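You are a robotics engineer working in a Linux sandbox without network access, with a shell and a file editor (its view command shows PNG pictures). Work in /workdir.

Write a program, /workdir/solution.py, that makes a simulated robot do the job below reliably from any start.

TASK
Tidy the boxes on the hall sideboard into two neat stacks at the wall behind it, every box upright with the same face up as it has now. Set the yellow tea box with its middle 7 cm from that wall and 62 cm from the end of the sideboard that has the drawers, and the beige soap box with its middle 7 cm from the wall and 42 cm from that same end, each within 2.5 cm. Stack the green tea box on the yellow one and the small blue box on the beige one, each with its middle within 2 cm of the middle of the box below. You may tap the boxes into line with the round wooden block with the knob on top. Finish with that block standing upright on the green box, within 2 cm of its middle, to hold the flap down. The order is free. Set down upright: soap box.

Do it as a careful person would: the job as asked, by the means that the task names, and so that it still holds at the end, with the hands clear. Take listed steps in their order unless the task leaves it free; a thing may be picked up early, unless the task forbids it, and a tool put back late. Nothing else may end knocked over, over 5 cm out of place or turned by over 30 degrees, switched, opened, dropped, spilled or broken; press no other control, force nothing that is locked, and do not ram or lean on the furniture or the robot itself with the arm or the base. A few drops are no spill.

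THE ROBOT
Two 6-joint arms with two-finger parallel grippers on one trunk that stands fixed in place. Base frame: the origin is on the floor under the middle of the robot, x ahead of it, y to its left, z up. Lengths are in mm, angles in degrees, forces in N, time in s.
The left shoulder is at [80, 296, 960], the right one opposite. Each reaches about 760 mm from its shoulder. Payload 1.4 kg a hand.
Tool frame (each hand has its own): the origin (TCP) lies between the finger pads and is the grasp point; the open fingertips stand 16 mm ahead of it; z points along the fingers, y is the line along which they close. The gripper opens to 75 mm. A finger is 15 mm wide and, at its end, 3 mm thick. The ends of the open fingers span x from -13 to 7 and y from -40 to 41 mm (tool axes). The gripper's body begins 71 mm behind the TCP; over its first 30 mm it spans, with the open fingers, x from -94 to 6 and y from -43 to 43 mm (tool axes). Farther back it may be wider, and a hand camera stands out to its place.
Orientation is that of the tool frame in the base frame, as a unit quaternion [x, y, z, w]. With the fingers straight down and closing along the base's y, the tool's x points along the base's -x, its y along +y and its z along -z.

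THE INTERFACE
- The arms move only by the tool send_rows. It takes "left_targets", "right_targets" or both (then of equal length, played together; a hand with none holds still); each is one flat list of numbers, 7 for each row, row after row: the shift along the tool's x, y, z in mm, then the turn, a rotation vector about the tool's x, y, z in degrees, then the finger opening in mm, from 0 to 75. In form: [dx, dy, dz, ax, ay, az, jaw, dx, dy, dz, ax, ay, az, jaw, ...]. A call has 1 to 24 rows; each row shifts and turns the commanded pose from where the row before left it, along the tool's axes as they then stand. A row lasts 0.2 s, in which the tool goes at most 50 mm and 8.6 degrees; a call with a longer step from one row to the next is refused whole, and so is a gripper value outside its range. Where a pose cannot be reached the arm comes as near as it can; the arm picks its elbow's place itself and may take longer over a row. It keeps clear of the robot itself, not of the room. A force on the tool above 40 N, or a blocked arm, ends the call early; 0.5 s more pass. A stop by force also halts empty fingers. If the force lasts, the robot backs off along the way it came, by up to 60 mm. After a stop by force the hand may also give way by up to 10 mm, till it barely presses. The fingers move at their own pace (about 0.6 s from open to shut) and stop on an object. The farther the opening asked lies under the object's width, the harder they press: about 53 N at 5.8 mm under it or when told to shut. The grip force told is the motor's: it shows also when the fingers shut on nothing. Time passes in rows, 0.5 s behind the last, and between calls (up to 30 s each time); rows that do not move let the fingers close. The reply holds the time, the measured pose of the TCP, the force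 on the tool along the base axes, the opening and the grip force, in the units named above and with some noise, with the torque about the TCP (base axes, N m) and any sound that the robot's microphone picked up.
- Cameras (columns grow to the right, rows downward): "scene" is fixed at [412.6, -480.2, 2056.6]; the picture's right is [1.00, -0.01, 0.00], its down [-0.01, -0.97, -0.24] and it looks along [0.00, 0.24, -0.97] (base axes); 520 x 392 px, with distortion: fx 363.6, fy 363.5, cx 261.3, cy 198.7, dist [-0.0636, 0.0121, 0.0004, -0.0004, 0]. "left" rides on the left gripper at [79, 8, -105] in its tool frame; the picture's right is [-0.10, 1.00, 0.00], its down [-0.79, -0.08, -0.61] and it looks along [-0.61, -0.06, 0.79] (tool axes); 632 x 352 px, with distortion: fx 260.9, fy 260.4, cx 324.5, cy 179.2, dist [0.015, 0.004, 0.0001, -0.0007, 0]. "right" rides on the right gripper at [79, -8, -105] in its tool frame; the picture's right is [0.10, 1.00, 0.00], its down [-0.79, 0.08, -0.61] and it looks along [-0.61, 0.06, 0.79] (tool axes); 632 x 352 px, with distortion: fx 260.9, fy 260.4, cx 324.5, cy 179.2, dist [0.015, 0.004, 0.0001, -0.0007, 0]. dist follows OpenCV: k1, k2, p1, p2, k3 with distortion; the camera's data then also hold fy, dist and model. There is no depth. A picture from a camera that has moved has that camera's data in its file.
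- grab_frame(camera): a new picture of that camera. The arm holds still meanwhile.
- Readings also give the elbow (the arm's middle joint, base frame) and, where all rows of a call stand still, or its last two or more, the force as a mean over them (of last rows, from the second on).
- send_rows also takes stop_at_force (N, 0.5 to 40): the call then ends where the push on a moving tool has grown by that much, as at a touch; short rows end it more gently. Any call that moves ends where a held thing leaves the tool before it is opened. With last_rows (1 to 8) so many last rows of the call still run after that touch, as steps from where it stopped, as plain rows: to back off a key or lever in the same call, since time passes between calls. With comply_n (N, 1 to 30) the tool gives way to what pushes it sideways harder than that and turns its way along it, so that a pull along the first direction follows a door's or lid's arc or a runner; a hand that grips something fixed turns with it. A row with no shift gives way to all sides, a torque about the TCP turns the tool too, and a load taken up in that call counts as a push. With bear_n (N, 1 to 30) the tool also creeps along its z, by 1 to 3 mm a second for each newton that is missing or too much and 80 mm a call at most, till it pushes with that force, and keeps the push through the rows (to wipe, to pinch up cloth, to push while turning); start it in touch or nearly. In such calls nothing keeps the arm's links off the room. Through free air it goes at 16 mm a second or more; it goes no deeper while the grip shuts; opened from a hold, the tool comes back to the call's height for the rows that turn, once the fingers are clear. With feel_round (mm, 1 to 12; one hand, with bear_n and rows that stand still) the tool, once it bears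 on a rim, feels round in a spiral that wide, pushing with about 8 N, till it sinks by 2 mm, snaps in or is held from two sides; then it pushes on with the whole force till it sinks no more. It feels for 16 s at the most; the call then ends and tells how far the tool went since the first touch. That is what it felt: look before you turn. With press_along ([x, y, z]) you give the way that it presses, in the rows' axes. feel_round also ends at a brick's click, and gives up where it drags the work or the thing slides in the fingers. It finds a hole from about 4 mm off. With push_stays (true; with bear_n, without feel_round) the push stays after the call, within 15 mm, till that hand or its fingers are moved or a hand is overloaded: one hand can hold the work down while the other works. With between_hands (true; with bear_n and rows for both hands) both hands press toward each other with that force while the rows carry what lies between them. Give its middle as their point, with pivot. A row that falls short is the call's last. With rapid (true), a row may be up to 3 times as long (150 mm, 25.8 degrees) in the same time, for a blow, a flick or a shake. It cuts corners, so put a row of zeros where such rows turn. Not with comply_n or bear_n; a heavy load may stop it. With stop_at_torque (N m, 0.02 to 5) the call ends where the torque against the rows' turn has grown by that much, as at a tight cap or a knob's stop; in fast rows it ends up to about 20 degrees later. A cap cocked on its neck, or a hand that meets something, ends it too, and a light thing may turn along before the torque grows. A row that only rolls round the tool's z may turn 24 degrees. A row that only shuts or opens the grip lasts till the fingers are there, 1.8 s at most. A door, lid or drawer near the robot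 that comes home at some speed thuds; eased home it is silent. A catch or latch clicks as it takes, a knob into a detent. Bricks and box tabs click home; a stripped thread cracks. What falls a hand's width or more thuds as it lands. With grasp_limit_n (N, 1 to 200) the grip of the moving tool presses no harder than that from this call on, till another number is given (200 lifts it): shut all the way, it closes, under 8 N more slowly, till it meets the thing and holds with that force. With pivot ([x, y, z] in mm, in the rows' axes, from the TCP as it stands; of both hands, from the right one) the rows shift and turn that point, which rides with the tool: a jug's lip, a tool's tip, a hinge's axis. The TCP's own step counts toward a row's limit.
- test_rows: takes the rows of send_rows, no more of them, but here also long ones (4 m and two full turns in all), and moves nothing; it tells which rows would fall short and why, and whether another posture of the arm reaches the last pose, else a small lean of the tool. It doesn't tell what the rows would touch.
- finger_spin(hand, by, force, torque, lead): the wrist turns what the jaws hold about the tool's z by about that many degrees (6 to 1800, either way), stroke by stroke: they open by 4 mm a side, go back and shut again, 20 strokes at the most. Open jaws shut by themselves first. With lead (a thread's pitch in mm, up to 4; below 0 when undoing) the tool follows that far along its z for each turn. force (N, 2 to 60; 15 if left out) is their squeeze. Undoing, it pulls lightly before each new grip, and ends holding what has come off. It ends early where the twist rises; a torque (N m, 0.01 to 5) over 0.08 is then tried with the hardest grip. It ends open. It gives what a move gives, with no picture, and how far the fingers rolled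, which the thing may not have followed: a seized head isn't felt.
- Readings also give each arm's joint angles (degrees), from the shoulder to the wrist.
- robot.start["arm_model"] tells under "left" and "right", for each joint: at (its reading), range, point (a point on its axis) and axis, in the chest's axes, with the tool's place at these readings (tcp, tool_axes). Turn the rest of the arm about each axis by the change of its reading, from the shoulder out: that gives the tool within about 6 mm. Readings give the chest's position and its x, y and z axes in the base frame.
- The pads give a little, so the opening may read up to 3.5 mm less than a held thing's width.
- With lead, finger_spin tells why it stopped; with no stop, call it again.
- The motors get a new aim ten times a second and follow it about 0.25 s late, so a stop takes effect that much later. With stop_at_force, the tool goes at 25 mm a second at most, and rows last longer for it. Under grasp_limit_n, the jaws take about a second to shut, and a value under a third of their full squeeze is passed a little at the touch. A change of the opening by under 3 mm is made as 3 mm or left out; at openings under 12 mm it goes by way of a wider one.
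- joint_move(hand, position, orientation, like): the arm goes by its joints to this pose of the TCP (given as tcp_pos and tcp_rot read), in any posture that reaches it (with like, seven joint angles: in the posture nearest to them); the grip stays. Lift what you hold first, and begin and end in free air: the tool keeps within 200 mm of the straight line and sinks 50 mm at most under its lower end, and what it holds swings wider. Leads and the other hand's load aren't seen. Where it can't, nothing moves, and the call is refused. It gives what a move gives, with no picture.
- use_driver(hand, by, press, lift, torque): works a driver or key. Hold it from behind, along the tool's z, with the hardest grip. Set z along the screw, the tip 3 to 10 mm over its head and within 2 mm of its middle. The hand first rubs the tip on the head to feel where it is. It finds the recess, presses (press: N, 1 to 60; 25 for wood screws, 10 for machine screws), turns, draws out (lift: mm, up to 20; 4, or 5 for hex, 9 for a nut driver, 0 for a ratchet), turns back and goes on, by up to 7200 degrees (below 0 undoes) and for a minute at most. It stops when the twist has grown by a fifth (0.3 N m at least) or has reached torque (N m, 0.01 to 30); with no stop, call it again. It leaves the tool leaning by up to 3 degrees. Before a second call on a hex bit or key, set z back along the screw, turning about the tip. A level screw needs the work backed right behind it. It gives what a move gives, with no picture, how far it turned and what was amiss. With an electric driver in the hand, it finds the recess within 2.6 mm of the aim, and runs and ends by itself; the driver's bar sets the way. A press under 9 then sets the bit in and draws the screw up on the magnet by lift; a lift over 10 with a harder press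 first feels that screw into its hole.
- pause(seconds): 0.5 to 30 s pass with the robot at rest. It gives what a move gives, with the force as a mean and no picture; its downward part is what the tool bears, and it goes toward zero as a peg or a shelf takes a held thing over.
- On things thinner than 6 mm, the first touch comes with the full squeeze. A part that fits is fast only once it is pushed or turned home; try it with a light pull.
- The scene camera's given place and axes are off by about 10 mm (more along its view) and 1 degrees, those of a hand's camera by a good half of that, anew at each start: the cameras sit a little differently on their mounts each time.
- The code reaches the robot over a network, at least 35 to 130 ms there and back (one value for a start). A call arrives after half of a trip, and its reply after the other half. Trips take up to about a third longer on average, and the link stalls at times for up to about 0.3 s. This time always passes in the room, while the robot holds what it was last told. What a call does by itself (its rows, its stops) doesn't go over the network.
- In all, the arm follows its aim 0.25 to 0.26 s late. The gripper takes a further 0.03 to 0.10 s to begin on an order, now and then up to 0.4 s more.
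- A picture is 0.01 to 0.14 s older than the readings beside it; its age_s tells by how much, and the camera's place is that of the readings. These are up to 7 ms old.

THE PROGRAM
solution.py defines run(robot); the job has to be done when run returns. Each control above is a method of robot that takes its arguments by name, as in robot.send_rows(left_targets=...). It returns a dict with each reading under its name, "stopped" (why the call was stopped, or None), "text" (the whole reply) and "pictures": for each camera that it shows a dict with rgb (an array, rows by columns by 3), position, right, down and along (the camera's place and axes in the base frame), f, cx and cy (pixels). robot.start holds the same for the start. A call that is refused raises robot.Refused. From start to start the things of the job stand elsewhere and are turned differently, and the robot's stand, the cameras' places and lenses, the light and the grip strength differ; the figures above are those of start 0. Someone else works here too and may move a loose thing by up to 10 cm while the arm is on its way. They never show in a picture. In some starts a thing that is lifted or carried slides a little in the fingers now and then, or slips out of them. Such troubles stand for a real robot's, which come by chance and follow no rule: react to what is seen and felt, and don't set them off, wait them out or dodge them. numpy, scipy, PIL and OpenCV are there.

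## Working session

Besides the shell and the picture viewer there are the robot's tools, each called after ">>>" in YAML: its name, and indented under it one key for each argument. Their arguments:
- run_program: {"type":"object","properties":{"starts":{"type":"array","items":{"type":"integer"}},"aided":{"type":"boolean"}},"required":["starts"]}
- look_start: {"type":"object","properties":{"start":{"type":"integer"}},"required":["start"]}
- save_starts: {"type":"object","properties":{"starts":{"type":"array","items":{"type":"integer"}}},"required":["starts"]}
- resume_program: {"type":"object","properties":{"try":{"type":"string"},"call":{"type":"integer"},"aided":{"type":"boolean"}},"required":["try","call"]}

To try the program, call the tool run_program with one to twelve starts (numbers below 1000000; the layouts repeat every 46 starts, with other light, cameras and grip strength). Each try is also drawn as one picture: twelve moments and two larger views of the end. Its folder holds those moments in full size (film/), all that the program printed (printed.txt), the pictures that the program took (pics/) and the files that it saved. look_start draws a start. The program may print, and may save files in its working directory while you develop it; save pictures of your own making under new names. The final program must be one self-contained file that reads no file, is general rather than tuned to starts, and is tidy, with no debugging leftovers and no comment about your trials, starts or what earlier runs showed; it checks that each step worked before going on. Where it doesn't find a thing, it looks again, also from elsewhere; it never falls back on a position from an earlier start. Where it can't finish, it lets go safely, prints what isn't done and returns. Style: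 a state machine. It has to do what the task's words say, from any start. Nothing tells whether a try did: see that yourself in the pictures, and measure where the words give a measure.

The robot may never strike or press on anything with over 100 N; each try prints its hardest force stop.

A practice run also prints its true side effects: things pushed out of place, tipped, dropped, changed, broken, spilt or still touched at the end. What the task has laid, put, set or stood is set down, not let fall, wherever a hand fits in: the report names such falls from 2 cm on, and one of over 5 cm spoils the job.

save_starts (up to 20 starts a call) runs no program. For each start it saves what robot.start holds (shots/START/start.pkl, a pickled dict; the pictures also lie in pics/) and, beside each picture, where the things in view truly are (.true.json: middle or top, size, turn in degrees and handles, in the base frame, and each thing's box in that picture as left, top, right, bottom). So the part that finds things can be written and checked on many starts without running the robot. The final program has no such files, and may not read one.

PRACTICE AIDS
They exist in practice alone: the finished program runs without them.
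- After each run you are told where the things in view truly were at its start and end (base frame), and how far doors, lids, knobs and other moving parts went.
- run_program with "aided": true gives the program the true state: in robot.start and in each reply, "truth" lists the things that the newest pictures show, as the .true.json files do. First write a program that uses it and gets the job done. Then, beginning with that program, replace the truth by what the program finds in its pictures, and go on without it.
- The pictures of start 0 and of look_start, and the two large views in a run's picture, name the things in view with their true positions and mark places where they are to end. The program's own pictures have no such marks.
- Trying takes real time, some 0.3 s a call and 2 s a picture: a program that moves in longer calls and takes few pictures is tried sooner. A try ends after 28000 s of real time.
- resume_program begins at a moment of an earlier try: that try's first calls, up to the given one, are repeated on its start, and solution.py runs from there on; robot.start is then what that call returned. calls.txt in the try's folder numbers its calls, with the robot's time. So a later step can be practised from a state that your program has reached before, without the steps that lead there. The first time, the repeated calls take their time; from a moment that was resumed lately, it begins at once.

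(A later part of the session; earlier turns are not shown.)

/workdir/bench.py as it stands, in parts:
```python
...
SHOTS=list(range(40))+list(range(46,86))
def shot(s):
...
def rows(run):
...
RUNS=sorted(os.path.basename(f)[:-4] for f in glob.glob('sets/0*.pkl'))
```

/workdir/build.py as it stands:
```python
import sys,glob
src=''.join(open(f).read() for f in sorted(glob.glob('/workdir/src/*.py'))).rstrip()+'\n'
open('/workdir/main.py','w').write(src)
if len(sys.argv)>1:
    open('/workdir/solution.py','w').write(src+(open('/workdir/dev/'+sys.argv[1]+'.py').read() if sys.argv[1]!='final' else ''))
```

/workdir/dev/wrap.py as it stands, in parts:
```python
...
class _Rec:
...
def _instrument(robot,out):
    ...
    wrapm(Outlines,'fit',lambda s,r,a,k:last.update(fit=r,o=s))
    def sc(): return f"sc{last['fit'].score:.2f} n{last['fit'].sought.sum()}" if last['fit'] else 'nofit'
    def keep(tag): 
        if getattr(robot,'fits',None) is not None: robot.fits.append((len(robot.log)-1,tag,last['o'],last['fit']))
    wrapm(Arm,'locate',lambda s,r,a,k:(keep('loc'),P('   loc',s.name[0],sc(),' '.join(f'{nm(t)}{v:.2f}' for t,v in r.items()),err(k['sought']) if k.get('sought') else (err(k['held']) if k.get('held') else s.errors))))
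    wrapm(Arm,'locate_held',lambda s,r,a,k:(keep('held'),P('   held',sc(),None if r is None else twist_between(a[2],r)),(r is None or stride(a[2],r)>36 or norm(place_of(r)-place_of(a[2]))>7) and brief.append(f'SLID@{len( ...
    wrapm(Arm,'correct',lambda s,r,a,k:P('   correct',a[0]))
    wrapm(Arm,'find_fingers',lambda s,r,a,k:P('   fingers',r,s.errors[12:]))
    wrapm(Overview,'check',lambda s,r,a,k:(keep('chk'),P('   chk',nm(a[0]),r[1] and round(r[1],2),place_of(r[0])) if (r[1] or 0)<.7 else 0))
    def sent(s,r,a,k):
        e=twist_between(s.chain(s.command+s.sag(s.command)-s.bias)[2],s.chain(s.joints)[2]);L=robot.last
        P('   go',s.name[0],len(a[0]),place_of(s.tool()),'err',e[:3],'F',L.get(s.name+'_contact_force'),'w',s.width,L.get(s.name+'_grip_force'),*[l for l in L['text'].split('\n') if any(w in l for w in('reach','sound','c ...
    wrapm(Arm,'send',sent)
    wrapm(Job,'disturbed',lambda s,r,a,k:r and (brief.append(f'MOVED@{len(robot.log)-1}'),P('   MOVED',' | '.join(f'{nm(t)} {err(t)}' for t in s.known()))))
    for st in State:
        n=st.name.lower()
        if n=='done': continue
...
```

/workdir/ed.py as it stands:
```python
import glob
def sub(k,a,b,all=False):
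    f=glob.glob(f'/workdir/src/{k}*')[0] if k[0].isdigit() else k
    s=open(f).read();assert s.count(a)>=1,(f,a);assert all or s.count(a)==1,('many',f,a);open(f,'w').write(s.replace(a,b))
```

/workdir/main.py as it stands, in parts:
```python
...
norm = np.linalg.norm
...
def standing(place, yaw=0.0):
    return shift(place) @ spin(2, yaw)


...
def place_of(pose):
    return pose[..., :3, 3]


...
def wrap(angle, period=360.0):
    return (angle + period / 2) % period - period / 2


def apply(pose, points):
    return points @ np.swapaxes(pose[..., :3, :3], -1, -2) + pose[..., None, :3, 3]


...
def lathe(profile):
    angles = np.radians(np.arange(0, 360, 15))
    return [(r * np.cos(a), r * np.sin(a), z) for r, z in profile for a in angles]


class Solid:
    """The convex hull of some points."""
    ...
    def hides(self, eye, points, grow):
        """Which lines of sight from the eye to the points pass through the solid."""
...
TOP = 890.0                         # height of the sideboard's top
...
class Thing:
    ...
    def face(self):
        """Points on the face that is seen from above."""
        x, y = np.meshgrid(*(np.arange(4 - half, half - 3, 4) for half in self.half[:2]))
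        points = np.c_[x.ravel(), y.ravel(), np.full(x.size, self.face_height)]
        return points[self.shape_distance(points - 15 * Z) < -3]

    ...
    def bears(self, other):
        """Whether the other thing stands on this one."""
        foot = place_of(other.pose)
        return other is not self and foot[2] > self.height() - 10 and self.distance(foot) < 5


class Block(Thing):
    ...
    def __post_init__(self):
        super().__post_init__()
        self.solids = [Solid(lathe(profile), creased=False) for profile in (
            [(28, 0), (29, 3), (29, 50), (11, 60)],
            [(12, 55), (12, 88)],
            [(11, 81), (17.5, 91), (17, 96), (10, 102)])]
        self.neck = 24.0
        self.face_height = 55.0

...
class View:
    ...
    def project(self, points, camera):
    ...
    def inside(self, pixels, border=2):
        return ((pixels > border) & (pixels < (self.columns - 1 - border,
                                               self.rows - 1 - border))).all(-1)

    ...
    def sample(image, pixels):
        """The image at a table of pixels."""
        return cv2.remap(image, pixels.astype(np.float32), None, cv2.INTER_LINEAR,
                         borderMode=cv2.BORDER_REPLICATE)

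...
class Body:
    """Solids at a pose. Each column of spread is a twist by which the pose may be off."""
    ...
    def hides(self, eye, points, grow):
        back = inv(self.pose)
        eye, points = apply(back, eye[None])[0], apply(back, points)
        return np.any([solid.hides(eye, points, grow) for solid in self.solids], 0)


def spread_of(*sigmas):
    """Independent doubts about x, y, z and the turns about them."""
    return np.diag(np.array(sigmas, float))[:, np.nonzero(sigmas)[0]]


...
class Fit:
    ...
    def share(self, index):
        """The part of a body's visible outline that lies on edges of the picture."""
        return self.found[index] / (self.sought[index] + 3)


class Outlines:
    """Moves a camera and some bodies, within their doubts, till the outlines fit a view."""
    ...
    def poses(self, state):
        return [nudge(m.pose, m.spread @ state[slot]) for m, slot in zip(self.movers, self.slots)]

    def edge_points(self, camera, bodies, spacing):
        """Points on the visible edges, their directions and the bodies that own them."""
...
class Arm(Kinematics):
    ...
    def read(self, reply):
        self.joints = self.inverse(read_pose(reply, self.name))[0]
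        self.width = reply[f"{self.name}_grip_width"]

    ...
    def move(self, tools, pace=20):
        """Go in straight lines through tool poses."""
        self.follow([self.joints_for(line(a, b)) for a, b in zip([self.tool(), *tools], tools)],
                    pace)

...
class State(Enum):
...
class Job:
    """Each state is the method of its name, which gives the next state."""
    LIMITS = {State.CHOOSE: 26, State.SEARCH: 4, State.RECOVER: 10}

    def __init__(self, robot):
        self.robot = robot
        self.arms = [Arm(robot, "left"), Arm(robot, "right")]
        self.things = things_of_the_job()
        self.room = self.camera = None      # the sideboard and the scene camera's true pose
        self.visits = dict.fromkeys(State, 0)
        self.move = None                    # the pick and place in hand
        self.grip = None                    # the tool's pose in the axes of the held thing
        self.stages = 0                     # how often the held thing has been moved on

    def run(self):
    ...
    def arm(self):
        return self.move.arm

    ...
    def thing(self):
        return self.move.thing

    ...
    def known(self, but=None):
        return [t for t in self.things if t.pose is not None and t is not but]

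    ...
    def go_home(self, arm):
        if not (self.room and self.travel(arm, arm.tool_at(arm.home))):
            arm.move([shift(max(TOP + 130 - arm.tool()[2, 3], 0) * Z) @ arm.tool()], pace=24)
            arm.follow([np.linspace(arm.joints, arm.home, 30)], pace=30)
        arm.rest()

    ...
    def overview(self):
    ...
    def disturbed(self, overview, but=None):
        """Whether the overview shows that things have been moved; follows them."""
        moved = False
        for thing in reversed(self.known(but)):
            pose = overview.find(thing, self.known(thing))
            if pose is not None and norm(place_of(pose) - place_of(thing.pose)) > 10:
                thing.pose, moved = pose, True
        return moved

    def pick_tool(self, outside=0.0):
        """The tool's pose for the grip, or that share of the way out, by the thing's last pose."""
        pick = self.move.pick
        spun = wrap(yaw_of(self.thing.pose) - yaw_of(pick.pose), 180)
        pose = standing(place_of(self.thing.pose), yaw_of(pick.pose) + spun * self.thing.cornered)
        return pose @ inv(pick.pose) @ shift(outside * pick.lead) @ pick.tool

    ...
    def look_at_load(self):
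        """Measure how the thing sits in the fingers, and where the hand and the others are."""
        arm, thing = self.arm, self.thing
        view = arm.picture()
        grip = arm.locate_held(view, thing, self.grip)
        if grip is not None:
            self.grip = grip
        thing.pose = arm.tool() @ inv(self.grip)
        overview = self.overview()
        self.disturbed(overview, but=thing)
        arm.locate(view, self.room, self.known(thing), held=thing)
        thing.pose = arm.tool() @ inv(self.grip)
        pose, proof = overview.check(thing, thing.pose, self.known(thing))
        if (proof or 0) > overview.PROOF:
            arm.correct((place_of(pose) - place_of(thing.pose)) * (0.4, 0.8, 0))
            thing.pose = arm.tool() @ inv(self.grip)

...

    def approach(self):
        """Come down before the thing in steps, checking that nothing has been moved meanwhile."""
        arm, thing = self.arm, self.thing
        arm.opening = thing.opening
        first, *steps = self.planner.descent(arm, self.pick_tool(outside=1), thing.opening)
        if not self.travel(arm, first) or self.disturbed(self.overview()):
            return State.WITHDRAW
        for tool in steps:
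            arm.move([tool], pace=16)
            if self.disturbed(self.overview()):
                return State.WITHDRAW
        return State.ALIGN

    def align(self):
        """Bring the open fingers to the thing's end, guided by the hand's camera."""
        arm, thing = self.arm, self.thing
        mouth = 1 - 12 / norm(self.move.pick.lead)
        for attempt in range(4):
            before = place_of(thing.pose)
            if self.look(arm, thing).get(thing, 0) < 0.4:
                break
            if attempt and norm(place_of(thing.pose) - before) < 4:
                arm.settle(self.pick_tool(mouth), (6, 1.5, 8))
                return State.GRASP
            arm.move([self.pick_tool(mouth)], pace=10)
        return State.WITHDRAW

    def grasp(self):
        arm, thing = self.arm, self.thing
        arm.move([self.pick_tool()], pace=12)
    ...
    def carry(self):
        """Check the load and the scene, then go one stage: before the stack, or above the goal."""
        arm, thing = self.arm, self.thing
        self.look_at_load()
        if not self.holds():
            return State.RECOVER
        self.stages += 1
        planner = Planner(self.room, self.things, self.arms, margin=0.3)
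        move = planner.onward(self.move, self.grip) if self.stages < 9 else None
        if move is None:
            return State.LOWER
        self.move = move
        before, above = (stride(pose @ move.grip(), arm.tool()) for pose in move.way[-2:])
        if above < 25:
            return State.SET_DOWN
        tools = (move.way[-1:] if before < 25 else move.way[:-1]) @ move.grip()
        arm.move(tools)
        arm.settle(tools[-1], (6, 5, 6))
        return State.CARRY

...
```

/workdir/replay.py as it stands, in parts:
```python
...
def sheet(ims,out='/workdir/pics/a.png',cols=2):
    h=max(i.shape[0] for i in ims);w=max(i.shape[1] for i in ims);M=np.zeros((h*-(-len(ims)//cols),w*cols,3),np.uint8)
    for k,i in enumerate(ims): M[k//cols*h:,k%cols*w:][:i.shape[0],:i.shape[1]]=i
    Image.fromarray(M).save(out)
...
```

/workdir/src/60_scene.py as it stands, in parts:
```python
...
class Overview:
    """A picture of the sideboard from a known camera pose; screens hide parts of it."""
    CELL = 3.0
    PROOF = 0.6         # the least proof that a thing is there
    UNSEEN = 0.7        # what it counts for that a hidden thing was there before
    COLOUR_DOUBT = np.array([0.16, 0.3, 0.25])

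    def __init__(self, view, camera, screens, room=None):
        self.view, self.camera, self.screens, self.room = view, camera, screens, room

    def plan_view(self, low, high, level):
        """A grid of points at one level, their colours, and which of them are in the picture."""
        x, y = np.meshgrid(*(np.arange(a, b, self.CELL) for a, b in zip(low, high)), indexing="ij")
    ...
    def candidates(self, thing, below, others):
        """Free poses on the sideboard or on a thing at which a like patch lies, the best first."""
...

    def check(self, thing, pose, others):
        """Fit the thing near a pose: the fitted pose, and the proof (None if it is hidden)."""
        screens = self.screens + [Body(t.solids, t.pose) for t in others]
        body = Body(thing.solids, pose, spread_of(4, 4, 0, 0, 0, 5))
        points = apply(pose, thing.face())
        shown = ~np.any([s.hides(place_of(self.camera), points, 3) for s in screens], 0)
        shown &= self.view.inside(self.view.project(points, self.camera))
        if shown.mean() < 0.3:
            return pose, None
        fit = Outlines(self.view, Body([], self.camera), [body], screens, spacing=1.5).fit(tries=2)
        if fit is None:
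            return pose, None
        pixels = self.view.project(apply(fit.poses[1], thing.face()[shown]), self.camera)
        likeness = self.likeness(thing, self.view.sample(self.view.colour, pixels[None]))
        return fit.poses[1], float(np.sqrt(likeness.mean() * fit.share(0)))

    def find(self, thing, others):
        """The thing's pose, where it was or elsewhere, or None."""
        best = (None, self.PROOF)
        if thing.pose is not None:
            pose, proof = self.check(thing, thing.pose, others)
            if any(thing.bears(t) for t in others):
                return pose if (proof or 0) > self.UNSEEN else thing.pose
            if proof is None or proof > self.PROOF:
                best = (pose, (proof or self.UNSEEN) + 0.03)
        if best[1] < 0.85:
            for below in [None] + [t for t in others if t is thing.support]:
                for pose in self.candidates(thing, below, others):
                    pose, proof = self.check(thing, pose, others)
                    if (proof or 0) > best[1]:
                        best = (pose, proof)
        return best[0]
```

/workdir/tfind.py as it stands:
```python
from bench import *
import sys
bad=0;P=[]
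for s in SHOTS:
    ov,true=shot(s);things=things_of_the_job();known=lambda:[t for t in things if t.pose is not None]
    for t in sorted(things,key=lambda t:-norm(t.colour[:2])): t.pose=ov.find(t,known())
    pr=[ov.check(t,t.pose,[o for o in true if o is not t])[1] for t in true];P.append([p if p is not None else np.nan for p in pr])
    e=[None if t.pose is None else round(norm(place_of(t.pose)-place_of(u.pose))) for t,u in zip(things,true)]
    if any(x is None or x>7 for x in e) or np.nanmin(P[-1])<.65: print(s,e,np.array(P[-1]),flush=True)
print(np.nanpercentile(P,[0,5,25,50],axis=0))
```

View /workdir/pics/a.png

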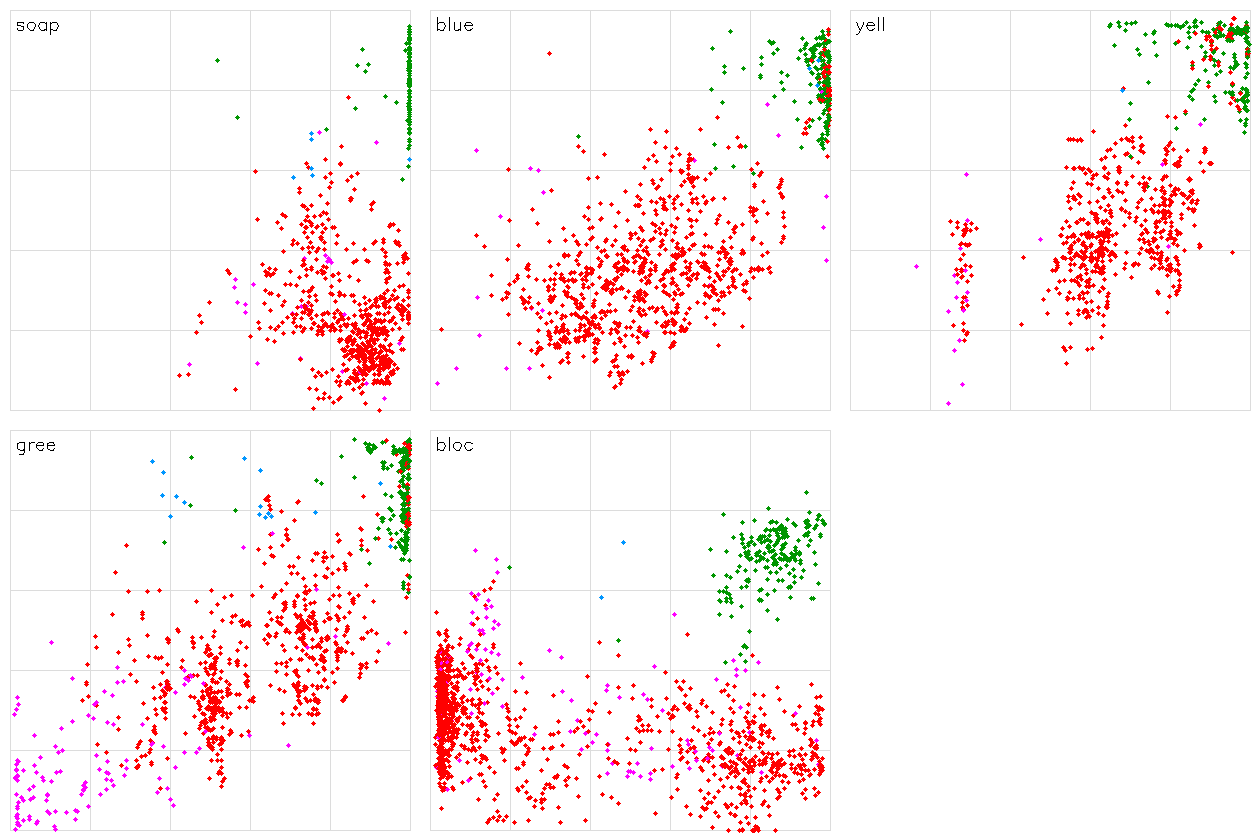

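```bash
cd /workdir && python - <<'E'
from ed import sub
s=open('src/60_scene.py').read()
i=s.index('    def find(self, thing, others):')
s=s[:i]+'''    def find(self, thing, others):
        """The thing's pose, where it was or elsewhere, or None."""
        best, most, level = None, 0.0, TOP
        if thing.pose is not None:
            pose, proof = self.check(thing, thing.pose, others)
            if any(thing.bears(t) for t in others):
                return pose if (proof or 0) > self.UNSEEN else thing.pose
            if proof is None or proof > self.STILL_THERE:
                best, most = pose, max(proof or self.UNSEEN, self.PROOF) + 0.04
            level = thing.pose[2, 3]
        for below in [None] + [t for t in others if t is thing.support]:
            for pose in self.candidates(thing, below, others) if most < 0.85 else ():
                pose, proof = self.check(thing, pose, others)
                merit = (proof or 0) - 0.12 * (abs(pose[2, 3] - level) > 20)
                if (proof or 0) > self.PROOF and merit > most:
                    best, most = pose, merit
        return best
'''
open('src/60_scene.py','w').write(s)
sub('60','''    PROOF = 0.6         # the least proof that a thing is there
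''','''    PROOF = 0.55        # the least proof that a thing is there
    STILL_THERE = 0.42  # the least where it was seen before
''')
E
python build.py; cat > trows.py <<'E'
"""run find as in survey/disturbed on the logged scene pictures and compare with the truth"""
from bench import *
import sys
SH='soap blue yell gree bloc'.split();n=0
for run in RUNS[int(sys.argv[1])::2]:
    for i,(r,make) in enumerate(rows(run)):
        if r['state']=='search' or (i%int(sys.argv[2]) and r['state']!='approach'): continue
        ov,things=make();T=r['truth'];known=lambda but=None:[t for t in things if t.pose is not None and t is not but]
        msg=[]
        for t in list(reversed(known()))+[t for t in sorted(things,key=lambda t:-norm(t.colour[:2])) if t.pose is None]:
            k=things.index(t)
            if k==r['held']: continue
            old=t.pose;p=ov.find(t,known(t));n+=1
            true=T[k][0]-t.half[2]*Z
            if p is not None: t.pose=p
            if p is None or norm(place_of(p)-true)>10 or old is not None and norm(place_of(p)-place_of(old))>10:
                msg.append(f"{SH[k]} tilt{T[k][2]} old{None if old is None else (place_of(old)-true).round()} new{None if p is None else (place_of(p)-true).round()}")
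        if msg: print(run,r['idx'],r['state'],' | '.join(msg),flush=True)
print(n)
E
export OMP_NUM_THREADS=1; timeout 570 python trows.py 0 2 > /tmp/r0.txt 2>&1 & OMP_NUM_THREADS=1 timeout 570 python trows.py 1 2 > /tmp/r1.txt 2>&1; wait; cat /tmp/r0.txt /tmp/r1.txt | cut -c1-170
```

```text
013_start0 35 carry bloc tilt0 old[-0. -2.  0.] newNone
013_start0 59 carry bloc tilt0 old[-1. -1.  0.] newNone
014_start22 196 approach bloc tilt0 old[-20.  62.   0.] new[-0.  1.  0.]
014_start25 41 survey bloc tilt90 oldNone new[-22.  -0.  22.]
014_start25 43 approach bloc tilt90 old[-22.  -0.  22.] new[-22.  -0.  22.]
014_start25 53 carry bloc tilt90 old[-22.  -0.  22.] new[-22.  -1.  22.]
014_start25 66 survey bloc tilt90 old[-22.  -0.  22.] new[-22.  -1.  22.]
014_start25 68 approach bloc tilt90 old[-22.  -0.  22.] new[-22.  -0.  22.]
014_start25 72 survey bloc tilt90 old[-22.  -0.  22.] new[-22.  -0.  22.]
014_start25 74 approach bloc tilt90 old[-22.  -0.  22.] new[-22.  -0.  22.]
014_start25 78 survey bloc tilt90 old[-22.  -0.  22.] new[-22.  -1.  22.]
014_start25 80 approach bloc tilt90 old[-22.  -0.  22.] new[-22.  -0.  22.]
014_start25 84 survey bloc tilt90 old[-22.  -0.  22.] new[-22.  -0.  22.]
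014_start25 86 approach bloc tilt90 old[-22.  -0.  22.] new[-21.  -1.  22.]
014_start25 90 survey bloc tilt90 old[-22.  -0.  22.] new[-22.  -1.  22.]
014_start25 92 approach bloc tilt90 old[-22.  -0.  22.] new[-22.  -0.  22.]
014_start25 96 survey bloc tilt90 old[-22.  -0.  22.] new[-22.  -0.  22.]
014_start25 98 approach bloc tilt90 old[-22.  -0.  22.] new[-22.  -0.  22.]
014_start25 102 survey bloc tilt90 old[-22.  -0.  22.] new[-22.  -1.  22.]
014_start25 104 approach bloc tilt90 old[-22.  -0.  22.] new[-22.  -0.  22.]
014_start25 108 survey bloc tilt90 old[-22.  -0.  22.] new[-22.  -0.  22.]
014_start25 110 approach bloc tilt90 old[-22.  -0.  22.] new[-22.  -0.  22.]
014_start25 114 survey bloc tilt90 old[-22.  -0.  22.] new[-22.  -0.  22.]
014_start25 116 approach bloc tilt90 old[-22.  -1.  22.] new[-22.  -1.  22.]
014_start25 120 survey bloc tilt90 old[-22.  -1.  22.] new[-22.  -1.  22.]
014_start25 122 approach bloc tilt90 old[-22.  -1.  22.] new[-22.  -1.  22.]
014_start25 126 survey bloc tilt90 old[-22.  -1.  22.] new[-22.  -1.  22.]
014_start25 128 approach bloc tilt90 old[-22.  -1.  22.] new[-22.  -1.  22.]
014_start25 132 survey bloc tilt90 old[-22.  -1.  22.] new[-22.  -1.  22.]
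014_start25 134 approach bloc tilt90 old[-22.  -1.  22.] new[-22.  -1.  22.]
014_start25 138 survey bloc tilt90 old[-22.  -1.  22.] new[-22.  -1.  22.]
014_start25 140 approach bloc tilt90 old[-22.  -1.  22.] new[-22.  -1.  22.]
014_start25 144 survey bloc tilt90 old[-22.  -1.  22.] new[-22.  -1.  22.]
014_start25 146 approach bloc tilt90 old[-22.  -1.  22.] new[-21.  -0.  22.]
014_start25 150 survey bloc tilt90 old[-22.  -1.  22.] new[-22.  -0.  22.]
014_start25 152 approach bloc tilt90 old[-22.  -0.  22.] new[-22.  -0.  22.]
014_start25 156 survey bloc tilt90 old[-22.  -0.  22.] new[-22.  -0.  22.]
014_start25 158 approach bloc tilt90 old[-22.  -0.  22.] new[-22.  -0.  22.]
014_start25 162 survey bloc tilt90 old[-22.  -0.  22.] new[-22.  -0.  22.]
014_start25 164 approach bloc tilt90 old[-22.  -1.  22.] new[-22.  -1.  22.]
014_start25 168 survey bloc tilt90 old[-22.  -1.  22.] new[-22.  -0.  22.]
014_start25 170 approach bloc tilt90 old[-22.  -0.  22.] new[-22.  -0.  22.]
014_start25 174 survey bloc tilt90 old[-22.  -0.  22.] new[-22.  -1.  22.]
014_start25 176 approach bloc tilt90 old[-22.  -1.  22.] new[-21.  -0.  22.]
014_start25 180 survey bloc tilt90 old[-22.  -1.  22.] new[-22.  -1.  22.]
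014_start25 182 approach bloc tilt90 old[-22.  -1.  22.] new[-22.  -1.  22.]
014_start25 186 survey bloc tilt90 old[-22.  -1.  22.] new[-22.  -1.  22.]
014_start25 188 approach bloc tilt90 old[-22.  -0.  22.] new[-22.  -0.  22.]
014_start25 192 survey bloc tilt90 old[-22.  -0.  22.] new[-22.  -0.  22.]
014_start25 194 approach bloc tilt90 old[-22.  -1.  22.] new[-21.  -1.  22.]
014_start25 198 survey bloc tilt90 old[-22.  -1.  22.] new[-22.  -0.  22.]
014_start25 200 approach bloc tilt90 old[-22.  -0.  22.] new[-22.  -0.  22.]
014_start25 204 survey bloc tilt90 old[-22.  -0.  22.] new[-22.  -1.  22.]
014_start25 206 approach bloc tilt90 old[-22.  -1.  22.] new[-21.  -1.  22.]
014_start25 210 survey bloc tilt90 old[-22.  -1.  22.] new[-22.  -0.  22.]
014_start29 172 approach bloc tilt90 old[ 2. 50. 22.] newNone
014_start29 178 approach bloc tilt90 old[ -3. -26.  22.] new[ -3. -26.  22.]
014_start29 184 approach bloc tilt90 old[ -3. -26.  22.] new[ -3. -26.  22.]
014_start29 190 approach bloc tilt90 old[ -2. -25.  22.] new[ -3. -25.  22.]
014_start29 196 approach bloc tilt90 old[ -2. -25.  22.] new[ -3. -25.  22.]
014_start29 202 approach bloc tilt90 old[ -3. -25.  22.] new[ -3. -25.  22.]
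014_start29 208 approach bloc tilt90 old[ -2. -25.  22.] new[ -3. -25.  22.]
014_start29 214 approach bloc tilt90 old[ -2. -25.  22.] new[ -3. -25.  22.]
014_start29 220 approach bloc tilt90 old[ -2. -24.  22.] new[ -3. -25.  22.]
014_start29 226 approach bloc tilt90 old[ -2. -25.  22.] new[ -3. -24.  22.]
014_start29 232 approach bloc tilt90 old[ -2. -25.  22.] new[ -3. -25.  22.]
014_start29 238 approach bloc tilt90 old[ -2. -25.  22.] new[ -3. -25.  22.]
014_start29 244 approach bloc tilt90 old[ -2. -25.  22.] new[ -3. -25.  22.]
014_start29 250 approach bloc tilt90 old[ -3. -25.  22.] new[ -3. -25.  22.]
014_start29 256 approach bloc tilt90 old[ -2. -25.  22.] new[ -3. -25.  22.]
014_start29 262 approach bloc tilt90 old[ -3. -26.  22.] new[ -3. -26.  22.]
014_start29 268 approach bloc tilt90 old[ -4. -26.  22.] new[ -3. -25.  22.]
014_start29 274 approach bloc tilt90 old[ -3. -25.  22.] new[ -3. -25.  22.]
014_start29 280 approach bloc tilt90 old[ -4. -26.  22.] new[ -3. -26.  22.]
014_start29 286 approach bloc tilt90 old[ -2. -25.  22.] new[ -3. -25.  22.]
1498
014_start18 22 approach soap tilt0 old[ 62. -55.   0.] new[-1.  1.  0.]
014_start18 27 approach soap tilt0 old[0. 1. 0.] new[ 1. 30.  0.]
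014_start23 170 approach bloc tilt0 old[-1. -2.  0.] newNone
014_start23 277 survey bloc tilt0 old[  49.   61. -144.] new[  49.   61. -144.] | gree tilt0 oldNone newNone | yell tilt0 oldNone newNone
014_start23 311 survey bloc tilt0 old[  49.   61. -144.] new[  49.   61. -144.] | gree tilt0 oldNone newNone | yell tilt0 oldNone newNone
014_start28 22 approach bloc tilt0 old[  4. -86.   0.] new[-0. -0.  0.]
014_start30 7 survey bloc tilt0 oldNone newNone
014_start30 66 survey bloc tilt0 oldNone newNone
1069
```

```bash
cd /workdir && cat > vchk.py <<'E'
from bench import *
import sys,replay,main
ims=[];last={}
f=Outlines.fit
def g(s,*a,**k): r=f(s,*a,**k);last.update(o=s,fit=r);return r
Outlines.fit=g
for a in sys.argv[1:]:
    run,idx,k=a.split(':');k=int(k)
    r,make=[x for x in rows(run) if x[0]['idx']==int(idx)][0];ov,things=make();t=things[k];T=r['truth'][k]
    pose=standing(T[0]-t.half[2]*Z,T[1]);others=[o for o in things if o is not t and o.pose is not None]
    p,proof=ov.check(t,pose,others);u=ov.view.project(T[0],ov.camera)*6;print(a,proof,last['fit'].share(0),last['fit'].sought,place_of(p)-place_of(pose))
    o,fit=last['o'],last['fit'];im=cv2.resize(ov.view.lens['rgb'],None,fx=6,fy=6,interpolation=cv2.INTER_CUBIC);raw=im.copy()
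    P=o.edge_points(fit.poses[0],[Body(t.solids,fit.poses[1])],1)[0];q=np.round((ov.view.project(P,ov.camera)+.5)*6-.5).astype(int)
    for x in q: cv2.circle(im,tuple(x.tolist()),1,(255,0,255),-1)
    x,y=u.astype(int)
    ims+=[np.pad(i,((160,160),(160,160),(0,0)))[y:y+320,x:x+320] for i in(raw,im)]
    for c in ov.candidates(t,None,others):
        p,proof=ov.check(t,c,others);print('    cand',(place_of(p)-place_of(pose)).round(),proof,last['fit'].sought)
replay.sheet(ims,cols=4)
E
OMP_NUM_THREADS=1 python vchk.py 014_start30:7:4 013_start0:35:4 014_start23:170:4 014_start18:27:0 014_start25:41:4 014_start29:178:4
```

```text
014_start30:7:4 0.5677238907153559 0.42077112052813764 [81] [-1.12  1.45  0.  ]
    cand [148. -35.   0.] 0.6109776492091648 [82]
    cand [160.  10.   0.] 0.5208653785026962 [85]
    cand [-2.  3.  0.] 0.5317040670573652 [81]
    cand [-14. -27.   0.] 0.4392122931964548 [77]
013_start0:35:4 0.35921718671647407 0.5568118132846924 [73] [-0.26  0.09  0.  ]
    cand [-0. -0.  0.] 0.359105950787538 [74]
    cand [-37. 109.   0.] None [74]
    cand [-58. 145.   0.] None [74]
    cand [53. 82.  0.] None [74]
014_start23:170:4 0.3618998213897755 0.6575788324728354 [63] [ 0.18 -1.38  0.  ]
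    cand [ 0. -1.  0.] 0.364544155235481 [63]
    cand [  -8. -438.    0.] 0.27002764983574784 [85]
    cand [ -12. -229.    0.] 0.34850680851829136 [85]
    cand [ -11. -370.    0.] 0.2254343876703556 [83]
014_start18:27:0 0.7272078140480057 0.5566637345826784 [63] [ 0.79 -0.46  0.  ]
    cand [ 1. -0.  0.] 0.7245514751062556 [62]
    cand [ 245. -686.    0.] 0.3610037656908941 [102]
    cand [ 1. 30.  0.] 0.7669191038200657 [42]
    cand [  1. -26.   0.] 0.440131461563478 [70]
014_start25:41:4 0.7585196040391317 0.619140097340482 [79] [-17.15  -5.48   0.  ]
    cand [-22.  -0.  22.] 0.7752282024632933 [82]
    cand [19. 24. 22.] 0.4217863628915996 [80]
    cand [-240.   46.   22.] 0.4230587704852727 [87]
    cand [-242.  -10.   22.] 0.5074638399916777 [62]
014_start29:178:4 0.5772432928438956 0.41371457651766425 [65] [ 2.72 -1.92  0.  ]
    cand [ -4. -26.  22.] 0.7474563107533286 [57]
    cand [ 2. 15. 22.] 0.4329566790079872 [75]
    cand [-158.  -77.   22.] 0.49779631381850237 [30]
    cand [ -66. -165.   22.] 0.14071808005228686 [43]
```

View /workdir/pics/a.png

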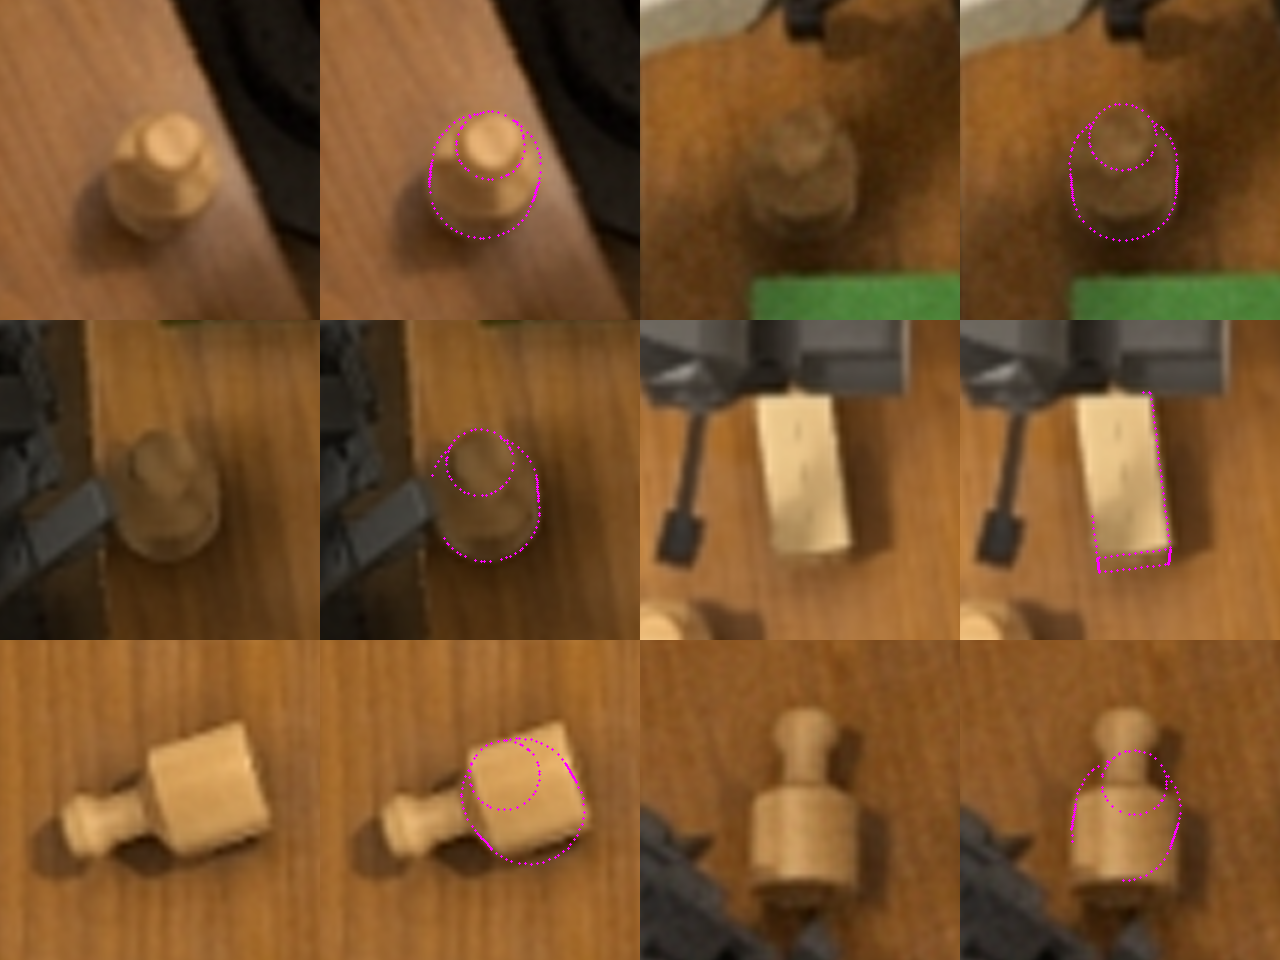

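```bash
cd /workdir && cat > tblock.py <<'E'
from bench import *
import sys
def solids(v):
    neck=[Solid(lathe([(12,55),(12,88)]),False)]
    knob=[Solid(lathe([(11,81),(17.5,91),(17,96),(10,102)]),False)]
    if v==0: return [Solid(lathe([(28,0),(29,3),(29,50),(11,60)]),False)]+neck+knob
    if v==1: return [Solid(lathe([(29,0),(29,50)])),Solid(lathe([(27,50),(11,60)]),False)]+neck+knob
    if v==2: return [Solid(lathe([(28.5,0),(28.5,50)])),Solid(lathe([(27,50),(11,60)]),False)]+neck+[Solid(lathe([(11,81),(17,90),(16.5,96),(11,101)]),False)]
    if v==3: return [Solid(lathe([(28.5,0),(28.5,49)])),Solid(lathe([(26,50),(11,59)]),False)]+neck+[Solid(lathe([(11,81),(16,90),(16,96),(12,101)]),False)]
cases=[]
if sys.argv[1]=='0':
    for s in SHOTS: cases.append((str(s),*shot(s)))
else:
    for run in RUNS:
        for i,(r,make) in enumerate(rows(run)):
            if i%9!=0 or r['held']==4 or any(p is None for p in r['poses'][:4]): continue
            ov,things=make();T=r['truth']
            if T[4][2]>8 and i>20 and i%18: continue
            things[4].pose=standing(T[4][0]-51*Z);cases.append((f"{run}:{r['idx']}"+'L'*(T[4][2]>8),ov,things))
            cases[-1][1].view.edge_distance=cases[-1][1].view.edge_distance.astype(np.float16)
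out=[]
for tag,ov,things in cases:
    b=things[4];others=things[:4];cs=ov.candidates(b,None,others);row=[]
    for v in range(4):
        b.solids=solids(v);p,t=ov.check(b,b.pose,others)
        F=[ov.check(b,c,others)[1] or 0 for c in cs if tag[-1]=='L' or norm(place_of(c)-place_of(b.pose))>20]
        row.append((t or np.nan,max(F+[0]),norm(place_of(p)-place_of(b.pose))))
    if tag[-1]=='L': print(tag,np.array(row)[:,1])
    else: out.append(row)
out=np.array(out)
for v in range(4): print(v,'true',np.nanpercentile(out[:,v,0],[0,2,5,25,50]),'false',np.percentile(out[:,v,1],[50,90,97,100]),'diff',np.nanpercentile(out[:,v,0]-out[:,v,1],[0,3,50]),'err',np.percentile(out[:,v,2],[50,90,100]))
E
export OMP_NUM_THREADS=1; timeout 570 python tblock.py 0 > /tmp/r0.txt 2>&1; timeout 400 python tblock.py 1 > /tmp/r1.txt 2>&1; cat /tmp/r0.txt /tmp/r1.txt
```

```text
0 true [0.56 0.61 0.65 0.72 0.77] false [0.39 0.54 0.57 0.59] diff [-0.04  0.08  0.37] err [1.37 2.58 6.39]
1 true [0.58 0.65 0.67 0.76 0.81] false [0.45 0.54 0.73 0.84] diff [-0.    0.03  0.34] err [1.21 2.54 4.59]
2 true [0.62 0.67 0.68 0.76 0.81] false [0.45 0.55 0.75 0.85] diff [0.01 0.04 0.36] err [1.22 2.58 4.68]
3 true [0.61 0.66 0.69 0.75 0.81] false [0.45 0.53 0.55 0.77] diff [0.05 0.12 0.36] err [1.29 2.9  5.22]
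014_start25:68L [0.4  0.35 0.35 0.35]
014_start25:96L [0.78 0.79 0.78 0.73]
014_start25:150L [0.79 0.79 0.78 0.73]
014_start25:204L [0.79 0.79 0.79 0.74]
014_start29:196L [0.74 0.78 0.77 0.72]
014_start29:250L [0.76 0.79 0.77 0.72]
0 true [0.36 0.57 0.63 0.75 0.78] false [0.41 0.52 0.54 0.57] diff [0.02 0.11 0.34] err [1.18 2.36 5.1 ]
1 true [0.34 0.59 0.66 0.77 0.8 ] false [0.45 0.58 0.77 0.9 ] diff [-0.03  0.    0.34] err [0.93 2.   2.26]
2 true [0.35 0.58 0.64 0.78 0.81] false [0.46 0.57 0.76 0.9 ] diff [-0.03  0.    0.35] err [0.96 1.92 2.64]
3 true [0.34 0.58 0.63 0.77 0.81] false [0.44 0.54 0.7  0.86] diff [-0.05  0.04  0.36] err [0.97 2.13 2.9 ]
```

```bash
cd /workdir && python - <<'E'
from ed import sub
sub('20','''        self.solids = [Solid(lathe(profile), creased=False) for profile in (
            [(28, 0), (29, 3), (29, 50), (11, 60)],
            [(12, 55), (12, 88)],
            [(11, 81), (17.5, 91), (17, 96), (10, 102)])]
''','''        self.solids = [Solid(lathe([(28.5, 0), (28.5, 50)]))]
        self.solids += [Solid(lathe(profile), creased=False) for profile in (
            [(27, 50), (11, 60)], [(12, 55), (12, 88)], [(11, 81), (17, 90), (16.5, 96), (11, 101)])]
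''')
sub('60','PROOF = 0.55 ','PROOF = 0.58 ')
sub('60','STILL_THERE = 0.42 ','STILL_THERE = 0.33 ')
sub('60','''    def check(self, thing, pose, others):
        """Fit the thing near a pose: the fitted pose, and the proof (None if it is hidden)."""
        screens = self.screens + [Body(t.solids, t.pose) for t in others]
        body = Body(thing.solids, pose, spread_of(4, 4, 0, 0, 0, 5))
        points = apply(pose, thing.face())
        shown = ~np.any([s.hides(place_of(self.camera), points, 3) for s in screens], 0)
        shown &= self.view.inside(self.view.project(points, self.camera))
        if shown.mean() < 0.3:
            return pose, None
        fit = Outlines(self.view, Body([], self.camera), [body], screens, spacing=1.5).fit(tries=2)
        if fit is None:
            return pose, None
        pixels = self.view.project(apply(fit.poses[1], thing.face()[shown]), self.camera)
        likeness = self.likeness(thing, self.view.sample(self.view.colour, pixels[None]))
        return fit.poses[1], float(np.sqrt(likeness.mean() * fit.share(0)))
''','''    def check(self, thing, pose, others):
        """Fit the thing near a pose: the fitted pose, the proof and the share that is hidden."""
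        screens = self.screens + [Body(t.solids, t.pose) for t in others]
        body = Body(thing.solids, pose, spread_of(4, 4, 0, 0, 0, 5))
        points = apply(pose, thing.face())
        hidden = np.any([s.hides(place_of(self.camera), points, 3) for s in screens], 0)
        hidden |= ~self.view.inside(self.view.project(points, self.camera))
        outlines = Outlines(self.view, Body([], self.camera), [body], screens, spacing=1.5)
        fit = outlines.fit(tries=2) if hidden.mean() < 0.7 else None
        if fit is None:
            return pose, 0.0, 1.0
        pixels = self.view.project(apply(fit.poses[1], thing.face()[~hidden]), self.camera)
        likeness = self.likeness(thing, self.view.sample(self.view.colour, pixels[None]))
        return fit.poses[1], np.sqrt(likeness.mean() * fit.share(0)), hidden.mean()
''')
s=open('src/60_scene.py').read()
i=s.index('    def find(self, thing, others):')
s=s[:i]+'''    def find(self, thing, others):
        """The thing's pose, where it was or elsewhere, or None."""
        best, most, level = None, 0.0, TOP
        if thing.pose is not None:
            pose, proof, hidden = self.check(thing, thing.pose, others)
            if any(thing.bears(t) for t in others):
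                return pose if proof > self.UNSEEN else thing.pose
            if hidden == 1 or proof > self.STILL_THERE:
                best, most = pose, max(proof, self.PROOF, hidden * self.UNSEEN) + 0.04
            level = thing.pose[2, 3]
        for below in [None] + [t for t in others if t is thing.support]:
            for pose in self.candidates(thing, below, others) if most < 0.85 else ():
                pose, proof, hidden = self.check(thing, pose, others)
                merit = proof - 0.2 * hidden - 0.12 * (abs(pose[2, 3] - level) > 20)
                if proof > self.PROOF and merit > most:
                    best, most = pose, merit
        return best
'''
open('src/60_scene.py','w').write(s)
sub('80','''        pose, proof = overview.check(thing, thing.pose, self.known(thing))
        if (proof or 0) > overview.PROOF:''','''        pose, proof, _ = overview.check(thing, thing.pose, self.known(thing))
        if proof > overview.PROOF:''')
sub('80','''        """Whether the overview shows that things have been moved; follows them."""
        moved = False
        for thing in reversed(self.known(but)):
            pose = overview.find(thing, self.known(thing))
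            if pose is not None and norm(place_of(pose) - place_of(thing.pose)) > 10:
                thing.pose, moved = pose, True
        return moved
''','''        """Whether the overview shows that things have been moved; follows them.

        A thing that is not found at all may just stand in the arm's shadow, so that
        counts only the first time that the hand comes for something.
        """
        moved = False
        for thing in reversed(self.known(but)):
            pose = overview.find(thing, self.known(thing))
            if pose is None:
                moved |= self.visits[State.APPROACH] == 1
            elif norm(place_of(pose) - place_of(thing.pose)) > 10:
                thing.pose, thing.accepted, moved = pose, False, True
        return moved
''')
sub('80','LIMITS = {State.CHOOSE: 26, State.SEARCH: 4, State.RECOVER: 10}','LIMITS = {State.CHOOSE: 26, State.APPROACH: 6, State.SEARCH: 4, State.RECOVER: 10}')
sub('80','''            arm.move([self.pick_tool(mouth)], pace=10)
        return State.WITHDRAW
''','''            arm.move([self.pick_tool(mouth)], pace=10)
        self.go_home(arm)
        thing.pose = None
        return State.SURVEY
''')
sub('80','''        self.stages = 0
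        return State.CARRY''','''        self.visits[State.APPROACH] = self.visits[State.CARRY] = 0
        return State.CARRY''')
sub('80','''        self.stages += 1
''','')
sub('80','if self.stages < 9 else None','if self.visits[State.CARRY] < 9 else None')
sub('80','''        self.stages = 0                     # how often the held thing has been moved on
''','')
sub('dev/wrap.py',"P('   chk',nm(a[0]),r[1] and round(r[1],2),place_of(r[0])) if (r[1] or 0)<.7 else 0","P('   chk',nm(a[0]),round(r[1],2),round(r[2],2),place_of(r[0])) if r[1]<.7 and a[1] is a[0].pose else 0")
sub('dev/wrap.py',"(keep('chk'),","(last.get('o') and keep('chk'),")
sub('tfind.py',"P.append([p if p is not None else np.nan for p in pr])","P.append([p or np.nan for p in pr])")
sub('trows.py',"        if msg:","        if msg and not any(T[k][2]>8 for k in T):")
E
python build.py; export OMP_NUM_THREADS=1; (timeout 570 python trows.py 0 2 > /tmp/r0.txt 2>&1; python tfind.py >> /tmp/r0.txt 2>&1) & OMP_NUM_THREADS=1 timeout 570 python trows.py 1 2 > /tmp/r1.txt 2>&1; wait; cat /tmp/r0.txt /tmp/r1.txt | cut -c1-170
```

```text
013_start0 59 carry bloc tilt0 old[-1. -1.  0.] newNone
014_start22 196 approach bloc tilt0 old[-20.  62.   0.] new[-0.  1.  0.]
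1498
30 [2, 2, 1, 1, 3] [0.87 0.83 0.93 0.96 0.62]
67 [1, 1, 1, 0, 1] [0.91 0.82 0.65 0.96 0.85]
[[0.75 0.68 0.65 0.77 0.62]
 [0.83 0.75 0.76 0.81 0.68]
 [0.87 0.84 0.86 0.87 0.76]
 [0.91 0.89 0.89 0.92 0.81]]
014_start18 22 approach soap tilt0 old[ 62. -55.   0.] new[-1.  1.  0.]
014_start23 277 survey bloc tilt0 old[  49.   61. -144.] new[  39.   53. -144.] | gree tilt0 oldNone newNone | yell tilt0 oldNone newNone
014_start23 311 survey bloc tilt0 old[  49.   61. -144.] new[  39.   53. -144.] | gree tilt0 oldNone newNone | yell tilt0 oldNone newNone
014_start28 22 approach bloc tilt0 old[  4. -86.   0.] new[-0. -0.  0.]
1069
```

```bash
cd /workdir && export OMP_NUM_THREADS=1; python - <<'E' > /tmp/r2.txt 2>&1
import sys;sys.argv=['x','0','1']
import bench;bench.RUNS[:]=['014_start23']
exec(open('trows.py').read())
E
cat /tmp/r2.txt | cut -c1-150; timeout 500 python off.py $(seq 0 19) > /tmp/o0.txt 2>&1 & timeout 500 python off.py $(seq 20 39) > /tmp/o1.txt 2>&1; wait; cat /tmp/o0.txt /tmp/o1.txt | python -c "
import sys
for l in sys.stdin:
    a=l.strip().split('  ',2) if 'OK' in l else [l,'','']
    parts=l.split('|');print(l[:16],' |'.join(p.rstrip()[-52:] for p in parts if 'bloc' in p or 'STUCK' in p or 'NOHOME' in p))"
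```

```text
014_start23 260 survey bloc tilt0 old[  48.   61. -144.] new[  39.   53. -144.] | gree tilt0 oldNone newNone | yell tilt0 oldNone newNone
014_start23 277 survey bloc tilt0 old[  49.   61. -144.] new[  39.   53. -144.] | gree tilt0 oldNone newNone | yell tilt0 oldNone newNone
014_start23 294 survey bloc tilt0 old[  50.   61. -144.] new[  39.   53. -144.] | gree tilt0 oldNone newNone | yell tilt0 oldNone newNone
014_start23 311 survey bloc tilt0 old[  49.   61. -144.] new[  39.   53. -144.] | gree tilt0 oldNone newNone | yell tilt0 oldNone newNone
204
 0 OK  n=7 28s    bloc:r p24 b-0 h20 s-0 >668,-210,0 z18 c6
 1 OK  n=8 21s    bloc:l p18 b0 h20 s0 >668,40,-15 z18 c9
 2 OK  n=7 23s    bloc:r p24 b-0 h20 s0 >668,-160,0 z18 c7
 3 OK  n=8 27s    bloc:l p36 b-0 h25 s0 >404,130,0 z18 c9 | bloc:r p21 b-0 h20 s-0 >668,-160,0 z18 c7
 4 OK  n=8 25s    bloc:r p15 b0 h20 s0 >668,-60,15 z18 c8
 5 OK  n=7 26s    bloc:l p18 b-0 h20 s0 >668,40,-15 z18 c8
 6 OK  n=9 27s    bloc:l p42 b-0 h30 s0 >404,50,-15 z18 c8 | bloc:r p18 b-0 h20 s-0 >668,-60,15 z18 c7
 7 OK  n=8 32s    bloc:r p36 b-0 h25 s-0 >429,-160,0 z18 c7 | bloc:r p21 b-0 h20 s-0 >668,-60,15 z18 c8
 8 OK  n=9 38s    bloc:r p36 b-0 h25 s-0 >429,20,15 z18 c6 | bloc:r p18 b-0 h20 s-0 >668,-60,15 z18 c8
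 9 OK  n=8 22s    bloc:l p42 b-0 h30 s0 >429,20,-45 z18 c8 | bloc:r p18 b-0 h20 s-0 >668,-60,15 z18 c8
10 OK  n=7 20s    bloc:r p18 b-0 h20 s0 >668,-110,15 z18 c7
11 OK  n=9 24s    bloc:l p42 b-0 h30 s0 >429,-10,-30 z18 c8 | bloc:r p18 b-0 h20 s-0 >668,-60,15 z18 c7
12 OK  n=9 27s    bloc:r p42 b-0 h30 s0 >429,-50,15 z18 c7 | bloc:r p21 b-0 h20 s-0 >668,-160,0 z18 c7
13 OK  n=8 27s    bloc:l p36 b-0 h25 s-0 >404,130,0 z18 c9 | bloc:r p21 b-0 h20 s-0 >668,-160,0 z18 c7
14 OK  n=9 24s    bloc:l p42 b-0 h30 s-0 >404,170,-45 z18 c10 | bloc:r p18 b0 h20 s0 >668,-60,15 z18 c8
15 OK  n=8 20s    bloc:r p15 b0 h20 s0 >668,-60,15 z18 c8
16 OK  n=10 38s   bloc:l p42 b-0 h30 s0 >404,230,-45 z18 c14 | bloc:l p36 b-0 h25 s0 >404,170,0 z18 c7 | bloc:r p18 b-0 h20 s-0 >668,-60,15 z18 c8
17 OK  n=8 23s    bloc:r p21 b-0 h20 s-0 >668,-160,0 z18 c7
18 OK  n=8 25s    bloc:l p18 b0 h20 s-0 >668,40,-15 z18 c8
20 OK  n=8 25s    bloc:r p15 b-0 h20 s0 >668,-60,15 z18 c7
21 OK  n=9 34s    bloc:l p36 b-0 h25 s0 >404,50,-15 z18 c6 | bloc:r p18 b-0 h20 s-0 >668,-60,15 z18 c7
22 OK  n=8 27s    bloc:l p18 b0 h20 s-0 >668,40,-15 z18 c8
23 OK  n=9 38s    bloc:r p36 b-0 h25 s-0 >429,-160,0 z18 c7 | bloc:r p21 b-0 h20 s-0 >668,-60,15 z18 c8
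24 OK  n=8 27s    bloc:r p42 b0 h30 s0 >454,-80,45 z18 c8 | bloc:r p15 b-0 h20 s-0 >718,-160,15 z18 c8
25 OK  n=8 36s   =8 36s  bloc:l p48 b-0 h36 s0 >404,-100,-60 z123 c18 | bloc:r p36 b-0 h25 s-0 >429,-160,0 z18 c7 | bloc:r p21 b-0 h20 s-0 >664,-60,15 z18 c7
26 OK  n=7 21s    bloc:r p15 b-0 h20 s0 >668,-60,15 z18 c7
27 OK  n=8 32s    bloc:r p42 b0 h30 s-0 >429,-110,45 z18 c6 | bloc:r p21 b-0 h20 s-0 >668,-160,0 z18 c6
28 OK  n=7 29s    bloc:r p42 b0 h30 s0 >429,-50,15 z18 c6 | bloc:r p21 b-0 h20 s-0 >668,-160,0 z18 c7
29 OK  n=9 27s    bloc:l p42 b0 h30 s0 >429,-10,-30 z18 c8 | bloc:r p18 b-0 h20 s-0 >668,-60,15 z18 c7
30 OK  n=8 18s    bloc:l p18 b-0 h20 s0 >668,40,-15 z18 c8
31 OK  n=8 21s    bloc:r p15 b-0 h20 s0 >668,-60,15 z18 c7
32 OK  n=8 29s    bloc:l p42 b-0 h30 s-0 >454,70,-15 z18 c10 | bloc:r p6 b-0 h20 s0 >710,-10,30 z93 c11
33 OK  n=7 21s    bloc:r p18 b-0 h20 s-0 >668,-160,15 z18 c7
34 OK  n=9 31s    bloc:r p36 b-0 h36 s0 >429,-260,30 z93 c15 | bloc:r p24 b-0 h20 s-0 >668,-160,0 z18 c7
35 OK  n=6 17s    bloc:r p24 b-0 h20 s0 >664,-210,0 z18 c6
36 OK  n=7 16s   K  n=7 16s  bloc:l p42 b0 h30 s0 >379,60,-15 z18 c11 | bloc:r p18 b-0 h20 s0 >668,-110,15 z18 c7
37 OK  n=9 27s   K  n=9 27s  bloc:r p36 b-0 h25 s-0 >379,20,30 z18 c9 | bloc:r p18 b-0 h20 s-0 >668,-60,15 z18 c7
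```

```bash
cd /workdir && python build.py wrap && cp solution.py sol_015.py
```

```text
(no output)
```

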